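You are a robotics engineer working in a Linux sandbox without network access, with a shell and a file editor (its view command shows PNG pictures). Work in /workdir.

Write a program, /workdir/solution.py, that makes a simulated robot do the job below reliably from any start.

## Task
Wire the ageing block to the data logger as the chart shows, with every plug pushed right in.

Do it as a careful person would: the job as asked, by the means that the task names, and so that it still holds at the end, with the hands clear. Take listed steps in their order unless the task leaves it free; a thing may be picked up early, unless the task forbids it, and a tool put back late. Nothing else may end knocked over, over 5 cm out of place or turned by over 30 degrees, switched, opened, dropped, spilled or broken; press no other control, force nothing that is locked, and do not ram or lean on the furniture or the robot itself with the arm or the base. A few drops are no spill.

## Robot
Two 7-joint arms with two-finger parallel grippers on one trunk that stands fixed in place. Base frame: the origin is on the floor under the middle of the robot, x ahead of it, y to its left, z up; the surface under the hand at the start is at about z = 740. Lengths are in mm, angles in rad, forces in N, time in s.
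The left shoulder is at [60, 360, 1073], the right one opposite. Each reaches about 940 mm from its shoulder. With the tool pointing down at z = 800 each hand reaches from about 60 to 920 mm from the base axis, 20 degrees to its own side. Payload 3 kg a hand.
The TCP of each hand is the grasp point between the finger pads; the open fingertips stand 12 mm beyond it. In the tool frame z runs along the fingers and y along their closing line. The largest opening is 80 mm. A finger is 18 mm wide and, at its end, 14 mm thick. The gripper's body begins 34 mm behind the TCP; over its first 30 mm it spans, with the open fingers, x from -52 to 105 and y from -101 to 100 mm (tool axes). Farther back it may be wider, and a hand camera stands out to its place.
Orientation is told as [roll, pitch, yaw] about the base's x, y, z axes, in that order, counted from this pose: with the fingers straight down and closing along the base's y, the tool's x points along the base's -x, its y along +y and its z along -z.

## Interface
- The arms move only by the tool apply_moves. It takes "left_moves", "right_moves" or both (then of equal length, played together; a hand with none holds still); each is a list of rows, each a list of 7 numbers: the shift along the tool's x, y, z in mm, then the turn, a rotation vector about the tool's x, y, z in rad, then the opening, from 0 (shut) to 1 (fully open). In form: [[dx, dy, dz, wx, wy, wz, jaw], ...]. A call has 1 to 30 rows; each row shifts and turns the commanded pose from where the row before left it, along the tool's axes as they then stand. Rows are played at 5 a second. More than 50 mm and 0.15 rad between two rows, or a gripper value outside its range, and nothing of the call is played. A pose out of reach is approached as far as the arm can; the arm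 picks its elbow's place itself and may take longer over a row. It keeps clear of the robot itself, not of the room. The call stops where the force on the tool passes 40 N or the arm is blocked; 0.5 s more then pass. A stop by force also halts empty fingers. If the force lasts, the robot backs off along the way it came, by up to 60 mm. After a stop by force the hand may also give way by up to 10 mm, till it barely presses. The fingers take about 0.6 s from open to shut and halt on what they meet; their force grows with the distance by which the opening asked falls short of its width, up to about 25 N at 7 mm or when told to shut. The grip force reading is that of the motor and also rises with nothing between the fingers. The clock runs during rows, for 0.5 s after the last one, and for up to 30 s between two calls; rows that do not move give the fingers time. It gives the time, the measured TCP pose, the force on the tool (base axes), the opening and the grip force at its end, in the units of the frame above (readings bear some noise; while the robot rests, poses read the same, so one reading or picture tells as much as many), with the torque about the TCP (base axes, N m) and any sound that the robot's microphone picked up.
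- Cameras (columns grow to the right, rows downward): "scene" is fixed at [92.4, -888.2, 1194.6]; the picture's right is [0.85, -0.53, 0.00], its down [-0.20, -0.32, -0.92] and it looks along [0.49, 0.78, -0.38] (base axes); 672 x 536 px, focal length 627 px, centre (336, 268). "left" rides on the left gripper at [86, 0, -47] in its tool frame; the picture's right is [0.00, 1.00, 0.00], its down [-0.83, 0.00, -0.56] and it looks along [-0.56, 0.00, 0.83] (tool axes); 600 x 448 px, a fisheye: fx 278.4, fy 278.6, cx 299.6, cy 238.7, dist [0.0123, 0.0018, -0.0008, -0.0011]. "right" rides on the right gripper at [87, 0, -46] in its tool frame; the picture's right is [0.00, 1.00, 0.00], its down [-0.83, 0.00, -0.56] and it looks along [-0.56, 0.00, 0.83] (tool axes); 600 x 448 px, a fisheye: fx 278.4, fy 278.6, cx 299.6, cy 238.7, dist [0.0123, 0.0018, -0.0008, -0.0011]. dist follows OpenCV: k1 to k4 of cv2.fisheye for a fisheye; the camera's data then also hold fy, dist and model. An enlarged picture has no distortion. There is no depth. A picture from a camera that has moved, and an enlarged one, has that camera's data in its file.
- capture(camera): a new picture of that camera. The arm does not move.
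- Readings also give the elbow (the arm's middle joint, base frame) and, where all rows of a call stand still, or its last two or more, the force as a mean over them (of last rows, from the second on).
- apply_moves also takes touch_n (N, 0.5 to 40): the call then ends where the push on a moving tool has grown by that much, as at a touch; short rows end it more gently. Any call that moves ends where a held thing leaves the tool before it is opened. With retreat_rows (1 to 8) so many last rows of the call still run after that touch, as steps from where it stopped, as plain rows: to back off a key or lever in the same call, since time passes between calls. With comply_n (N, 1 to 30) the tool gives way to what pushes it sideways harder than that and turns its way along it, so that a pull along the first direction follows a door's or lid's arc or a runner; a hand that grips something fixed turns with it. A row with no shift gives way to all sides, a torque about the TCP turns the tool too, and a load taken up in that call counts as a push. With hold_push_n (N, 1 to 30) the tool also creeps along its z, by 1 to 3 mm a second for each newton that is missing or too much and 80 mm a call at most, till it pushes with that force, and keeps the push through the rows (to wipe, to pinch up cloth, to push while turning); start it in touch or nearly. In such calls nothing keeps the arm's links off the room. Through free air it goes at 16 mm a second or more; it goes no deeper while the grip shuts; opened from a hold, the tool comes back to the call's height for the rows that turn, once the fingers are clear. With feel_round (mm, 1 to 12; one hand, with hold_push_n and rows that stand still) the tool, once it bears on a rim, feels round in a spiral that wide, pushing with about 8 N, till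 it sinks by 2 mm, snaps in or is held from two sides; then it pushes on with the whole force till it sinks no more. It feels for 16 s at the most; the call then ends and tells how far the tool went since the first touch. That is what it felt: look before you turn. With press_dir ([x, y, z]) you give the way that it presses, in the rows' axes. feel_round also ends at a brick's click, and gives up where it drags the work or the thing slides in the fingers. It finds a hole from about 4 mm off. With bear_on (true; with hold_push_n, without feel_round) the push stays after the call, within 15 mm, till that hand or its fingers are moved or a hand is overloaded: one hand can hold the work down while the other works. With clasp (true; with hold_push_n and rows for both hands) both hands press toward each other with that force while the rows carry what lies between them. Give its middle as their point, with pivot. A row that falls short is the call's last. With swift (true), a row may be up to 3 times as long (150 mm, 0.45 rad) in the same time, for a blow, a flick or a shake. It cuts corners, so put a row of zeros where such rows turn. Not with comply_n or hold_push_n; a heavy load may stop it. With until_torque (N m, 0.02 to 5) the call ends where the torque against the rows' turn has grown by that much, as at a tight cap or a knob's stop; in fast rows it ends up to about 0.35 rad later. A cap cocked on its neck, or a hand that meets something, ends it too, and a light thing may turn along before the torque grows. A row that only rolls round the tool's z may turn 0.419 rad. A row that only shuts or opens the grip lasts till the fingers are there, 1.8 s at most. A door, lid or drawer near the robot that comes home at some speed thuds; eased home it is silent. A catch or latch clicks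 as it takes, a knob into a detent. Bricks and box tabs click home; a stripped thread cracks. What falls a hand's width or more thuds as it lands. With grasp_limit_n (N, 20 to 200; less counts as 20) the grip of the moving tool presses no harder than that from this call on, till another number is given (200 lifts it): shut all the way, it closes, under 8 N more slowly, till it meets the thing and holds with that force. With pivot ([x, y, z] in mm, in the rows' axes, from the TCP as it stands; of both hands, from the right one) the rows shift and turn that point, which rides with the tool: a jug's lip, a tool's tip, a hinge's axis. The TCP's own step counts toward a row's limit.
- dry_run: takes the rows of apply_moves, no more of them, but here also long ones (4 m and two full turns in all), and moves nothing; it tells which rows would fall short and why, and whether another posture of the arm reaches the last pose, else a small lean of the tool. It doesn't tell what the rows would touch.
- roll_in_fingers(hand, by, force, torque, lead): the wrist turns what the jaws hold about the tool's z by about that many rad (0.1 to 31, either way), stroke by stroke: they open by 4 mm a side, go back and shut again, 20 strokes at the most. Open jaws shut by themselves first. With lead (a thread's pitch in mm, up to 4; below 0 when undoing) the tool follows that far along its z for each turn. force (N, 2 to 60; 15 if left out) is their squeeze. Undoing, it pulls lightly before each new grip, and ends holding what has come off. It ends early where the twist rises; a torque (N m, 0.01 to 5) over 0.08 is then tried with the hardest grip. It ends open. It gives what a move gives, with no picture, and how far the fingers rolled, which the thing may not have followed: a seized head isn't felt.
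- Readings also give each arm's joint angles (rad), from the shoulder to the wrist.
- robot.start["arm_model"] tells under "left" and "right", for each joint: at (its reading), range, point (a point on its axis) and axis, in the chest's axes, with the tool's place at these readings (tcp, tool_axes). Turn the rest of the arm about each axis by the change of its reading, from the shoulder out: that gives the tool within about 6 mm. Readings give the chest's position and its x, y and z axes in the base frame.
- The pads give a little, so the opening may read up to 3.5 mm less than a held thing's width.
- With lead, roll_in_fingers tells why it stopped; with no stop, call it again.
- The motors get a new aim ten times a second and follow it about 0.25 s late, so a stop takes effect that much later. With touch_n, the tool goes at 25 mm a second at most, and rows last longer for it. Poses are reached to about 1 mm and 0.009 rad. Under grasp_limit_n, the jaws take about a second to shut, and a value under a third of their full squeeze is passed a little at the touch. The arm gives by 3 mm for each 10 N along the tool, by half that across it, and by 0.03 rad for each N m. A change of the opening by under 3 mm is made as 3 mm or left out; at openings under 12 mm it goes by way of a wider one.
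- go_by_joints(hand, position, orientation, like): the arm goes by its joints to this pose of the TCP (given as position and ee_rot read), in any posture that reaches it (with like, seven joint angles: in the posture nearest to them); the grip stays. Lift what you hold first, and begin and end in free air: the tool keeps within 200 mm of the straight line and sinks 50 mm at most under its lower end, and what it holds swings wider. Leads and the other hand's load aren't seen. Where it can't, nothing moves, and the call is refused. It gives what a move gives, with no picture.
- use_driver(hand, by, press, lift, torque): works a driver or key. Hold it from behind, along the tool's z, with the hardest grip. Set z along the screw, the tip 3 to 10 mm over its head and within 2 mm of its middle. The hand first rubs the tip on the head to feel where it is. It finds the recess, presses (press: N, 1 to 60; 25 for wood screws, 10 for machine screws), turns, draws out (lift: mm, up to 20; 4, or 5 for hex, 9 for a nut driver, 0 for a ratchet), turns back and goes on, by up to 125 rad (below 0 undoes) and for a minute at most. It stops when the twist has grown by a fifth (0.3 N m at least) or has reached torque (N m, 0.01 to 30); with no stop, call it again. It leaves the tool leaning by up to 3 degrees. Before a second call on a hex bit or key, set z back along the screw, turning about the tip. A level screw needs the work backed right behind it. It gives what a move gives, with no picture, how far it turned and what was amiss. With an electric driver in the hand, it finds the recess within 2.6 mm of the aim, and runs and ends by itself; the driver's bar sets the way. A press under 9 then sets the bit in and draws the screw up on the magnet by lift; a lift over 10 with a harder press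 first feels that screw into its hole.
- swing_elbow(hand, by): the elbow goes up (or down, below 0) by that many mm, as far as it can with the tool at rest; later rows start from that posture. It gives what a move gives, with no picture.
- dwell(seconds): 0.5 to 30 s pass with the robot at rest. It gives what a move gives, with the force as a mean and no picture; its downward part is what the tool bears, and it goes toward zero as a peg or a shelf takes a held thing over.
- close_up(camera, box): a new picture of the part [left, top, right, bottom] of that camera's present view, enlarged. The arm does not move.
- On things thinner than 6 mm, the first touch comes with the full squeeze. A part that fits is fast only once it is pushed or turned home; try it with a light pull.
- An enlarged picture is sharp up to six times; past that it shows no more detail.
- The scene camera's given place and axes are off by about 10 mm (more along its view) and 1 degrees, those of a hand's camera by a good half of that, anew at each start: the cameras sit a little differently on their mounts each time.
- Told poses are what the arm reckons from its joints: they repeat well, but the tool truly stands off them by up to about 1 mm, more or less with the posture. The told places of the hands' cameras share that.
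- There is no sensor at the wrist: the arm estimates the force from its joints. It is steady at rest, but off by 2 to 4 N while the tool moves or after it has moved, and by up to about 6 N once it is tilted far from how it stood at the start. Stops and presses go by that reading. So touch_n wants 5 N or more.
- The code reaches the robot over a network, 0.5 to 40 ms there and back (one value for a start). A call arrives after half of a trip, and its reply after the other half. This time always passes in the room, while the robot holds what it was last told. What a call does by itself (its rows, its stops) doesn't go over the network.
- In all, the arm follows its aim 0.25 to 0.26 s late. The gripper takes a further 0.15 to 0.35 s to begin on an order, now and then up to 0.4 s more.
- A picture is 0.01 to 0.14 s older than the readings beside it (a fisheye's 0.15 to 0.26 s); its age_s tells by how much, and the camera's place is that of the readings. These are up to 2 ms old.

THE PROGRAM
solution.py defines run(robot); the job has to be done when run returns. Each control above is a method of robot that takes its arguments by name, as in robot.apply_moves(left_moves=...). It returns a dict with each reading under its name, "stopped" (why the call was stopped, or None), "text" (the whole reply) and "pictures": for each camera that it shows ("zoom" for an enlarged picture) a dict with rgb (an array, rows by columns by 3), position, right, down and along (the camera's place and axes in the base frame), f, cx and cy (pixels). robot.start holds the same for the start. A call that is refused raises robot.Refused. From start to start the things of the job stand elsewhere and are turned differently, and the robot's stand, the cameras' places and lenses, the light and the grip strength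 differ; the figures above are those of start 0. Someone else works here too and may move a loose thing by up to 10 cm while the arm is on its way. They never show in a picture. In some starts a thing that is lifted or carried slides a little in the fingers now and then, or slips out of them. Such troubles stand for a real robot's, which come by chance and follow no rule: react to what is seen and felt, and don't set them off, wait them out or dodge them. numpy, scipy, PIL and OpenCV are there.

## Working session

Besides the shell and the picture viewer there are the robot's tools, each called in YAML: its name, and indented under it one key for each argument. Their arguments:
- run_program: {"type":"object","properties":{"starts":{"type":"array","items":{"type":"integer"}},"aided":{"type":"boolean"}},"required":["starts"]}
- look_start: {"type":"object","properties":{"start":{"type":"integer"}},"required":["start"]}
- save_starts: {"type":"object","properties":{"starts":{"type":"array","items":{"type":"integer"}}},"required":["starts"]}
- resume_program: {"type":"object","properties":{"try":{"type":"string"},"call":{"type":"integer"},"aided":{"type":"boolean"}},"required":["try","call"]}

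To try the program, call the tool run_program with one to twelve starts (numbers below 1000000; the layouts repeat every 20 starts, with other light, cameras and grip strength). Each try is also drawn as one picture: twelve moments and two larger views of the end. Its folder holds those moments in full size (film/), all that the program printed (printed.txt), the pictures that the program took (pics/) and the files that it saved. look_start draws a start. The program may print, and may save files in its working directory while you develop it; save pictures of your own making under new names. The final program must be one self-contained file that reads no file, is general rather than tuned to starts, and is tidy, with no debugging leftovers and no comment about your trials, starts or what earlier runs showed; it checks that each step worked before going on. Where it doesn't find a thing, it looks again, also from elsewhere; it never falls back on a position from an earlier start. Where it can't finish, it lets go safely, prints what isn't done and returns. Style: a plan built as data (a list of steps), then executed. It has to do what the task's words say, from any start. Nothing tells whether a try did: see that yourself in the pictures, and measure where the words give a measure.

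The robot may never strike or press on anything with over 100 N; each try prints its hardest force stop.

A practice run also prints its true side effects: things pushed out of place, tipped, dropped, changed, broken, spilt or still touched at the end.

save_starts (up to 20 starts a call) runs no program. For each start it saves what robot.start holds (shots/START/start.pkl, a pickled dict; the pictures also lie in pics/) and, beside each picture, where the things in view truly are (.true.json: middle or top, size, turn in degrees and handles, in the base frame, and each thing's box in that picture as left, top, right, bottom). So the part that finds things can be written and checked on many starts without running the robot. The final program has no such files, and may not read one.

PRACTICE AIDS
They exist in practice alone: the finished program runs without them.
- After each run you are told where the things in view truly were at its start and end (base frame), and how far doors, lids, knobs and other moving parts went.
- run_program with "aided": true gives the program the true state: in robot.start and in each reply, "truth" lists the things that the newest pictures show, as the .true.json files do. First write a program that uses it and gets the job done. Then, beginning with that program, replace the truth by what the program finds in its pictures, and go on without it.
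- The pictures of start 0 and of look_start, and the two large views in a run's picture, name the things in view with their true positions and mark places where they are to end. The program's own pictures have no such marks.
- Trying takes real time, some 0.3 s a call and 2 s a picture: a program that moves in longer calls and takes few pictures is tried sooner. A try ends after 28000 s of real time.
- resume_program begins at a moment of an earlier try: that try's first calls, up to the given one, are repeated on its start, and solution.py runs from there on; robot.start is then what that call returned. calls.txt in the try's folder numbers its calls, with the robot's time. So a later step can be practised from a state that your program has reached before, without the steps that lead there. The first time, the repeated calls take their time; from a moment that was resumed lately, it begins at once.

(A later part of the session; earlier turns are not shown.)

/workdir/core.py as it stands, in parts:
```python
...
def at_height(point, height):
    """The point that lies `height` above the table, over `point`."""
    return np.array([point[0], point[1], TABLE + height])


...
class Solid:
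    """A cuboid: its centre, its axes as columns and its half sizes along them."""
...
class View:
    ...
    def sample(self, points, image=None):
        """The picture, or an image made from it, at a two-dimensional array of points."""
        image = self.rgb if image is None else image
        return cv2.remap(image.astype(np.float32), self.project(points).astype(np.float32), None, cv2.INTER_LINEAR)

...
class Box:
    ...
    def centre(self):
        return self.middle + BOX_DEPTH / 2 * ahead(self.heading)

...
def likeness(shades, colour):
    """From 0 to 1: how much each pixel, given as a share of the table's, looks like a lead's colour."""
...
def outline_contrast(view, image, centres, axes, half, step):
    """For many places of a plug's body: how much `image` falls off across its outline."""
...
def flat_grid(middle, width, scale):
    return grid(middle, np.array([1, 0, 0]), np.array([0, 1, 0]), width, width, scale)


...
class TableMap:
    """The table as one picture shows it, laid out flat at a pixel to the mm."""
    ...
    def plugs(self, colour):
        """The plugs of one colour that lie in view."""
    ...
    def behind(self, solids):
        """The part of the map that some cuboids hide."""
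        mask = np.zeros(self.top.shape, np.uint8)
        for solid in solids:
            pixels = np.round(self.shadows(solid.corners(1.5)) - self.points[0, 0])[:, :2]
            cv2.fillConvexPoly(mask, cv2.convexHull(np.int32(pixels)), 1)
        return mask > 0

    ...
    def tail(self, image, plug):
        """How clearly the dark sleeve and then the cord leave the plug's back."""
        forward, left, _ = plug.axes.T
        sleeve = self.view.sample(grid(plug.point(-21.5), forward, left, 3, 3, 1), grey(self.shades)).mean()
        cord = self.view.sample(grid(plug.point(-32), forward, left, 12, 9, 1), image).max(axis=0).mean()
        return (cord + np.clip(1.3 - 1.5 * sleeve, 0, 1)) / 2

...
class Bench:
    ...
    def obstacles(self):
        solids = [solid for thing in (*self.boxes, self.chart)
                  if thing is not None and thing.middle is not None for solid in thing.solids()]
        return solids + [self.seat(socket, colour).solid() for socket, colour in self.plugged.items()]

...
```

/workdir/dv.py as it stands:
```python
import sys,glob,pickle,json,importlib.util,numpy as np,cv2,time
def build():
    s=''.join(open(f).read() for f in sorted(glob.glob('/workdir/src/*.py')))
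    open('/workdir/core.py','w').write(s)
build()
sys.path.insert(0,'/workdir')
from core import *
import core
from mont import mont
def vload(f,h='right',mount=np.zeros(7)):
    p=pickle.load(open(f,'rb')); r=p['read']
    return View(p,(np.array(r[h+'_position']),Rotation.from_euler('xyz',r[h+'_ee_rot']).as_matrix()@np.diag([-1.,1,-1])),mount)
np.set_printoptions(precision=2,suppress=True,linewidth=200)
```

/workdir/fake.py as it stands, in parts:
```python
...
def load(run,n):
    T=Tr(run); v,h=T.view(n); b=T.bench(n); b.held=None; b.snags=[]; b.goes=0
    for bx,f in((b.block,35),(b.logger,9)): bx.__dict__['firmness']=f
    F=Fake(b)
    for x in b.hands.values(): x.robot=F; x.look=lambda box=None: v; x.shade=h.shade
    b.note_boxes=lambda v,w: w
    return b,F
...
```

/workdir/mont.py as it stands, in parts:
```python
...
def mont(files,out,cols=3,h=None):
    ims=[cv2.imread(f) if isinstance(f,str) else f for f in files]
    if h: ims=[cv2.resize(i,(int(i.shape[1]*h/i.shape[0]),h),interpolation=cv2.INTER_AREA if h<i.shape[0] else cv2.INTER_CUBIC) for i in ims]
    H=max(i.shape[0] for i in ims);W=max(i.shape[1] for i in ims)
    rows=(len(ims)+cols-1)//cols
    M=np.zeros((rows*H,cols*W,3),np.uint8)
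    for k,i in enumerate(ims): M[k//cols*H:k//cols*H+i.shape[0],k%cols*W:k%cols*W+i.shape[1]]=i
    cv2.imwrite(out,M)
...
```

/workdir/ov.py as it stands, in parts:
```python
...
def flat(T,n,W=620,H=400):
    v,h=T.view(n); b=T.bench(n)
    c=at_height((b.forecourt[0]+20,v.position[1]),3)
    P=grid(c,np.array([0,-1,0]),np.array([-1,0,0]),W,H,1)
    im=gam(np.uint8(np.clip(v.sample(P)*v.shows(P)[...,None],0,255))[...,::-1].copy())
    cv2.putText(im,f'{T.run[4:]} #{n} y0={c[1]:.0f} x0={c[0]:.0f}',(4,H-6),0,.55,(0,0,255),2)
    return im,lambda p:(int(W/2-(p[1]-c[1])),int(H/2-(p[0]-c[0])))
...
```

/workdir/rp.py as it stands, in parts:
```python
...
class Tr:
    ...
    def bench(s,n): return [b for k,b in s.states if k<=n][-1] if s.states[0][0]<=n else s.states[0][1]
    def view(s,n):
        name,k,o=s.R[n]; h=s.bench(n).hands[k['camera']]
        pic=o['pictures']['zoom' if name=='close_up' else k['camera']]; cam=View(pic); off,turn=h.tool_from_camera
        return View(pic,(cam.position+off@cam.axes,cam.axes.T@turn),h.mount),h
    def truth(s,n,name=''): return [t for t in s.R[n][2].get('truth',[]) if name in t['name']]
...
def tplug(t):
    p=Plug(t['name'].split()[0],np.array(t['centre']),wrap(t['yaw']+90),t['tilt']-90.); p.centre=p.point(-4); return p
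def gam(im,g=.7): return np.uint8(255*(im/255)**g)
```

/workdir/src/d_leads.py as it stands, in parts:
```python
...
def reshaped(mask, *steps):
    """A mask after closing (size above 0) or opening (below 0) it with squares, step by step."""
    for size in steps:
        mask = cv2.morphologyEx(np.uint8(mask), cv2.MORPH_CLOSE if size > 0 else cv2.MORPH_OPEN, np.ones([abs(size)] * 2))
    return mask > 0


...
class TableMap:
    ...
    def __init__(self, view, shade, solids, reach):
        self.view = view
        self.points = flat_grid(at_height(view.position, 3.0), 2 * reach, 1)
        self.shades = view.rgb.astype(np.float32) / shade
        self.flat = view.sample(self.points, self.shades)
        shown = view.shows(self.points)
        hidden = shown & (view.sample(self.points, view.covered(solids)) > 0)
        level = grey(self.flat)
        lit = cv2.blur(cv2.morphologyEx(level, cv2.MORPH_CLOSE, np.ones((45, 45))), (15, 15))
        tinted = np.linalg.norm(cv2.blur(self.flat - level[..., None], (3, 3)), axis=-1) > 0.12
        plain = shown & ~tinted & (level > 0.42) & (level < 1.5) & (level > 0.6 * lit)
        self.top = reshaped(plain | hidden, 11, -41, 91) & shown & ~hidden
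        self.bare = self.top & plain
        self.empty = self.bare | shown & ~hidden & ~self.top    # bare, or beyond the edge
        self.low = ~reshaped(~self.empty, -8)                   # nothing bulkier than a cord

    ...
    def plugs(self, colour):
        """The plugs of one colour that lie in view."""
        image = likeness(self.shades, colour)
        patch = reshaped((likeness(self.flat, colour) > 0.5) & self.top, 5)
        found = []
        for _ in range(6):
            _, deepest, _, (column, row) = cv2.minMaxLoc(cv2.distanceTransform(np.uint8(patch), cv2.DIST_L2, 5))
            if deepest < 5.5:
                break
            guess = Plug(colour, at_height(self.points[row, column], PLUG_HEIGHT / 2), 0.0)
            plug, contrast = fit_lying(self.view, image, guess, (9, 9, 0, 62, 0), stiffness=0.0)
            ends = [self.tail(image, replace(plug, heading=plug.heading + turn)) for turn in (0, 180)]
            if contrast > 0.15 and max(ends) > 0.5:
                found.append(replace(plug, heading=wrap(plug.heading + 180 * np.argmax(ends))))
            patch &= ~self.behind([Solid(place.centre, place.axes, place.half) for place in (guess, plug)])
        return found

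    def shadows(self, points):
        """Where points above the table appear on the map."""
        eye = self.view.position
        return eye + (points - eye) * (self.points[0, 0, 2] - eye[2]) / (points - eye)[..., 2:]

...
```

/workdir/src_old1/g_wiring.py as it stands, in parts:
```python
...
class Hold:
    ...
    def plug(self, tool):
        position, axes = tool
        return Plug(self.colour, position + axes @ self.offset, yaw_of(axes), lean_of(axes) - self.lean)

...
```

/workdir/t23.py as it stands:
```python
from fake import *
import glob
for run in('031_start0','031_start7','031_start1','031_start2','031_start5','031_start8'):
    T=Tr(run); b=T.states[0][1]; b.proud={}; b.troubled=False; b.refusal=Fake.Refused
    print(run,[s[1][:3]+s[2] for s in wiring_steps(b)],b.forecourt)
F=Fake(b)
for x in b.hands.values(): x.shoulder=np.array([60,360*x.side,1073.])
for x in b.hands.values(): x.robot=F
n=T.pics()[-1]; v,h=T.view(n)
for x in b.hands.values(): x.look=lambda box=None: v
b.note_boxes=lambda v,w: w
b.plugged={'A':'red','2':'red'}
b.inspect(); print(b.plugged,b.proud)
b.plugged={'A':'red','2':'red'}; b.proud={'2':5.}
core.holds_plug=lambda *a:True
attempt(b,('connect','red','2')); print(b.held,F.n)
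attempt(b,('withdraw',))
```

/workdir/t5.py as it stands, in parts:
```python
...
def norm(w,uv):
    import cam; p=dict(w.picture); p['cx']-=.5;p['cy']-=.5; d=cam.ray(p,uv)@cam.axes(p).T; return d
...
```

View /workdir/v/m.png

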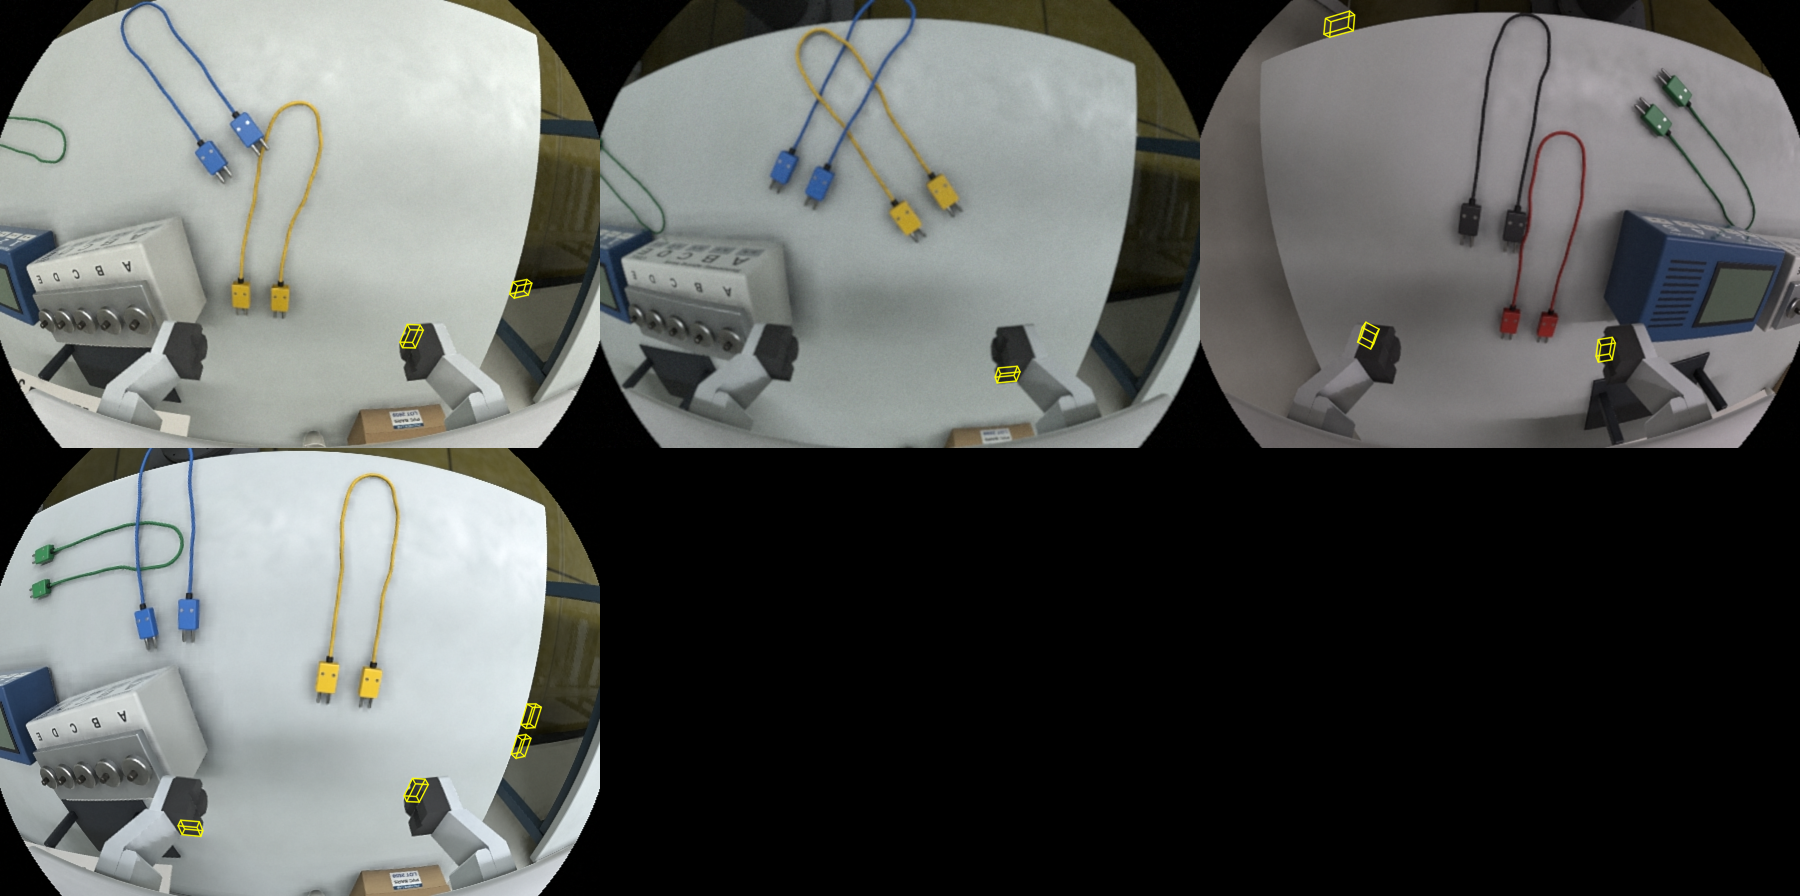

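```bash
cd /workdir; cat > t26.py <<'E'
from rp import *
import os
from multiprocessing import Pool
def fingers(v):
    position,axes=v.tool
    return [Solid(position + axes @ [0, side * (40 + 14), -14], axes, np.array([11, 15, 26])) for side in (-1, 1)]
def job(run):
    out=[]
    try: T=Tr(run); T.states[0]
    except Exception: return out
    for l in open(f'runs/{run}/log.txt'):
        if 'map_round capture' in l:
            n=int(l.split()[0][1:])
            try: v,h=T.view(n); b=T.bench(n); t=TableMap(v,h.shade,b.obstacles()+fingers(v),380)
            except Exception as e: continue
            for c in ('black','blue','yellow'):
                tr=[tplug(x) for x in T.truth(n,c+' plug')]
                for p in t.plugs(c):
                    ok=any(np.linalg.norm(q.centre-p.centre)<14 for q in tr)
                    img=likeness(t.flat,c); s=Solid(p.centre,p.axes,p.half)
                    ring=t.behind([Solid(p.centre,p.axes,p.half+[9,9,0])])&~t.behind([Solid(p.centre,p.axes,p.half+[2,2,0])])
                    im=likeness(t.shades,c)
                    con=outline_contrast(v,im,p.centre[None],p.axes[None],p.half,.7)[0]
                    out.append((run,n,c,ok,con,t.tail(im,p),img[ring].mean(),img[t.behind([s])].mean(),np.linalg.norm((p.centre-v.position)[:2]),t.top[ring].mean(),*p.centre[:2]))
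    return out
runs=[r for r in sorted(os.listdir('runs')) if r[:3] in('024','025','026','031')]
print(len(runs))
with Pool(2) as P: R=sum(P.map(job,runs),[])
pickle.dump(R,open('det.pkl','wb'))
for c in('black','blue','yellow'):
    for ok in(1,0):
        A=np.array([r[4:10] for r in R if r[2]==c and r[3]==ok])
        if len(A): print(c,ok,len(A),'con,tail,ring,in,dist,top\n',np.percentile(A,[0,5,50,95,100],axis=0))
E
timeout 570 python t26.py
```

```text
10
black 1 126 con,tail,ring,in,dist,top
 [[  0.15   0.72   0.06   0.45   3.58   0.31]
 [  0.2    0.86   0.09   0.6   53.32   0.43]
 [  0.28   0.99   0.21   0.74 248.84   1.  ]
 [  0.35   1.     0.43   0.84 440.92   1.  ]
 [  0.38   1.     0.52   0.86 468.66   1.  ]]
black 0 59 con,tail,ring,in,dist,top
 [[  0.15   0.53   0.12   0.34  54.51   0.05]
 [  0.15   0.58   0.16   0.43  83.2    0.13]
 [  0.17   0.8    0.36   0.61 247.24   0.59]
 [  0.31   1.     0.58   0.93 478.19   1.  ]
 [  0.37   1.     0.65   0.93 483.48   1.  ]]
blue 1 81 con,tail,ring,in,dist,top
 [[  0.16   0.62   0.01   0.36  50.82   0.48]
 [  0.17   0.66   0.01   0.49  60.59   0.56]
 [  0.23   0.75   0.02   0.6  233.19   1.  ]
 [  0.31   0.83   0.08   0.68 390.3    1.  ]
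 [  0.33   0.85   0.11   0.69 429.99   1.  ]]
yellow 1 104 con,tail,ring,in,dist,top
 [[  0.15   0.51   0.     0.36  15.13   0.78]
 [  0.16   0.67   0.01   0.38  55.89   1.  ]
 [  0.21   0.76   0.02   0.48 149.65   1.  ]
 [  0.29   0.82   0.03   0.65 377.8    1.  ]
 [  0.32   0.83   0.09   0.71 456.18   1.  ]]
```

```bash
cd /workdir; cat > t27.py <<'E'
from rp import *
R=pickle.load(open('det.pkl','rb'))
R=[r for r in R if r[2]=='black']
for name,f in (('ring<.5in',lambda r:r[6]<.5*r[7]),('ring<.45in',lambda r:r[6]<.45*r[7]),('top>.8',lambda r:r[9]>.8),('top>.9',lambda r:r[9]>.9),('both',lambda r:r[9]>.8 and r[6]<.55*r[7])):
    print(name,[sum(f(r) for r in R if r[3]==ok and (r[8]<260)==near) for ok in(1,0) for near in(1,0)],[sum(1 for r in R if r[3]==ok and (r[8]<260)==near) for ok in(1,0) for near in(1,0)])
ims=[];Ts={}
sel=[r for r in R if not r[3] and r[9]>.6][:18]+[r for r in R if r[3] and (r[9]<.8 or r[6]>.55*r[7])][:14]
for r in sel:
    T=Ts.get(r[0]) or Ts.setdefault(r[0],Tr(r[0])); v,h=T.view(r[1])
    im=np.uint8(v.sample(flat_grid(at_height(r[10:12],3),150,1.3)))[...,::-1].copy(); im=gam(im)
    cv2.putText(im,f'{int(r[3])} c{r[4]:.2f} r{r[6]/r[7]:.2f} t{r[9]:.1f} d{r[8]:.0f}',(1,12),0,.42,(0,255,255),1); ims.append(im)
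mont(ims,'v/m.png',8)
E
python t27.py
```

```text
ring<.5in [np.int64(63), np.int64(51), np.int64(4), np.int64(20)] [64, 62, 32, 27]
ring<.45in [np.int64(58), np.int64(47), np.int64(3), np.int64(15)] [64, 62, 32, 27]
top>.8 [np.int64(62), np.int64(42), np.int64(11), np.int64(15)] [64, 62, 32, 27]
top>.9 [np.int64(62), np.int64(41), np.int64(11), np.int64(15)] [64, 62, 32, 27]
both [np.int64(62), np.int64(38), np.int64(0), np.int64(15)] [64, 62, 32, 27]
```

View /workdir/v/m.png

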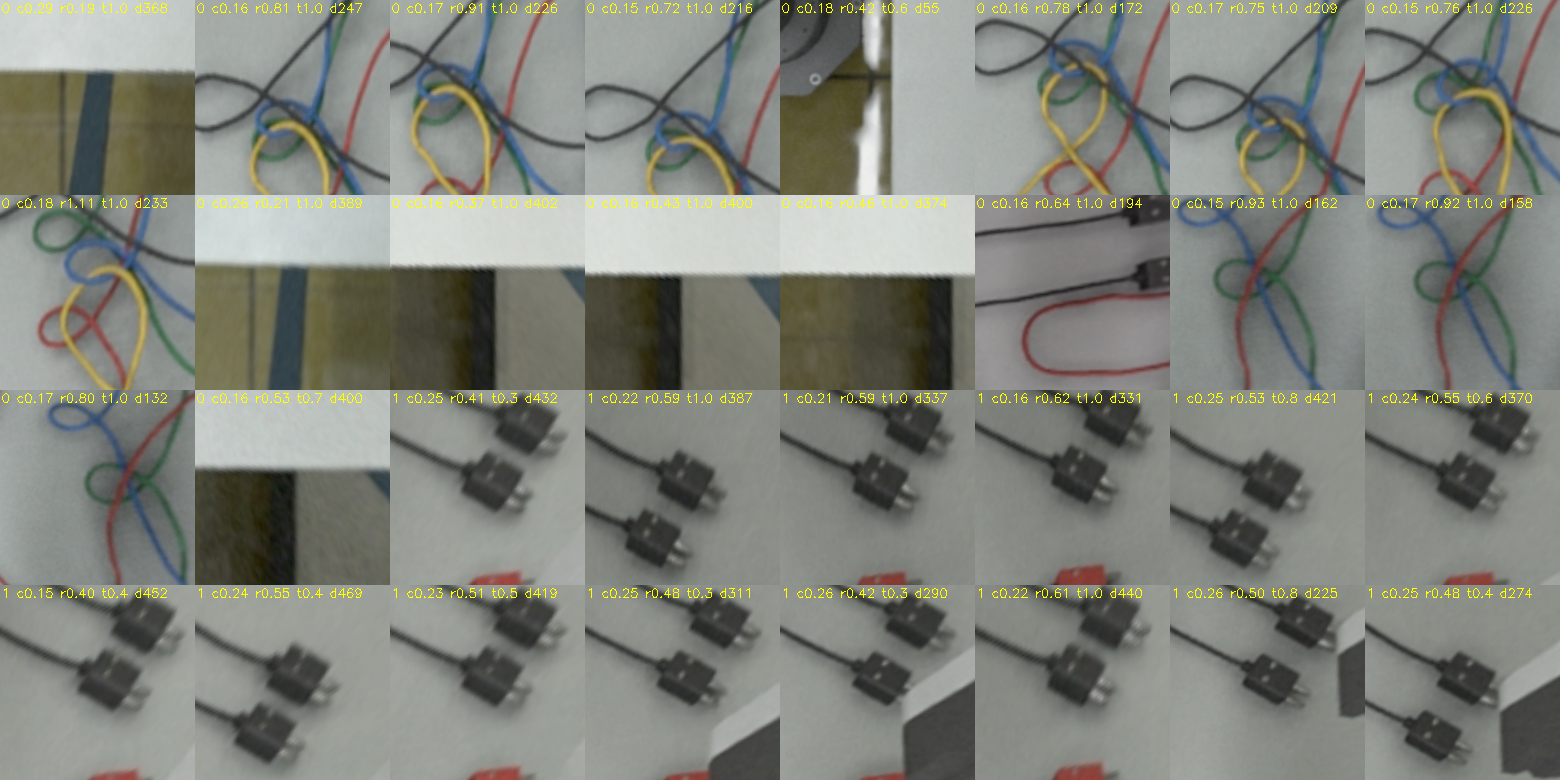

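```bash
cd /workdir; python - <<'E'
def sub(p,a,b,n=1):
    s=open(p).read(); assert s.count(a)==n,(p,a,s.count(a)); open(p,'w').write(s.replace(a,b))
d='src/d_leads.py'
sub(d,'''    for size in steps:
        mask = cv2.morphologyEx(np.uint8(mask), cv2.MORPH_CLOSE if size > 0 else cv2.MORPH_OPEN, np.ones([abs(size)] * 2))
    return mask > 0
''','''    mask = np.pad(np.uint8(mask), 50)
    for size in steps:
        mask = cv2.morphologyEx(mask, cv2.MORPH_CLOSE if size > 0 else cv2.MORPH_OPEN, np.ones([abs(size)] * 2))
    return mask[50:-50, 50:-50] > 0
''')
sub(d,'''        patch = reshaped((likeness(self.flat, colour) > 0.5) & self.top, 5)
''','''        flat = likeness(self.flat, colour)
        patch = reshaped((flat > 0.5) & self.top, 5)
''')
sub(d,"if contrast > 0.15 and max(ends) > 0.5:","if contrast > 0.15 and max(ends) > 0.5 and self.stands_alone(flat, plug):")
sub(d,'''    def shadows(self, points):''','''    def stands_alone(self, flat, plug):
        """Whether table surrounds a plug, and not more of its colour, as in a tangle or a dark gap."""
        body, near, far = (self.behind([Solid(plug.centre, plug.axes, plug.half + [margin, margin, 0])])
                           for margin in (0, 2, 9))
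        ring = far & ~near & ~self.hidden
        return ring.any() and flat[ring].mean() < 0.6 * flat[body].mean() and self.top[ring].mean() > 0.7

    def shadows(self, points):''')
sub(d,"        hidden = shown & (","        self.hidden = hidden = shown & (")
E
python -c "import dv"; timeout 570 python t26.py | head -14
```

```text
10
black 1 124 con,tail,ring,in,dist,top
 [[  0.15   0.72   0.06   0.45   3.58   0.3 ]
 [  0.21   0.86   0.09   0.6   53.15   0.4 ]
 [  0.28   0.99   0.21   0.75 244.75   1.  ]
 [  0.35   1.     0.42   0.83 443.12   1.  ]
 [  0.38   1.     0.51   0.86 468.66   1.  ]]
black 0 9 con,tail,ring,in,dist,top
 [[  0.17   0.56   0.21   0.43 243.01   0.2 ]
 [  0.17   0.61   0.21   0.47 251.37   0.21]
 [  0.18   1.     0.37   0.86 425.14   0.42]
 [  0.21   1.     0.43   0.91 481.86   0.65]
 [  0.21   1.     0.44   0.92 483.48   0.73]]
blue 1 81 con,tail,ring,in,dist,top
```

```bash
cd /workdir; python - <<'E'
def sub(p,a,b,n=1):
    s=open(p).read(); assert s.count(a)==n,(p,a,s.count(a)); open(p,'w').write(s.replace(a,b))
d='src/d_leads.py'
sub(d,"""        return ring.any() and flat[ring].mean() < 0.6 * flat[body].mean() and self.top[ring].mean() > 0.7""","""        return (ring.sum() > 0.5 * (far & ~near).sum() and self.top[ring].mean() > 0.7
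                and flat[ring].mean() < 0.6 * flat[body].mean())""")
E
python -c "import dv"; timeout 570 python t26.py | grep con; sed -i 's/r\[9\]>.6\]/r[9]>0]/' t27.py; python t27.py >/dev/null; timeout 500 python t23.py | tail -7
```

```text
black 1 112 con,tail,ring,in,dist,top
black 0 3 con,tail,ring,in,dist,top
blue 1 77 con,tail,ring,in,dist,top
yellow 1 103 con,tail,ring,in,dist,top
the red plug is no longer in socket 2
{} {}
connect red 2: the red plug did not snap into socket 2
connect red 2: no loose red plug was found
connect red 2: no loose red plug was found
connect red 2: no loose red plug was found
None 164
```

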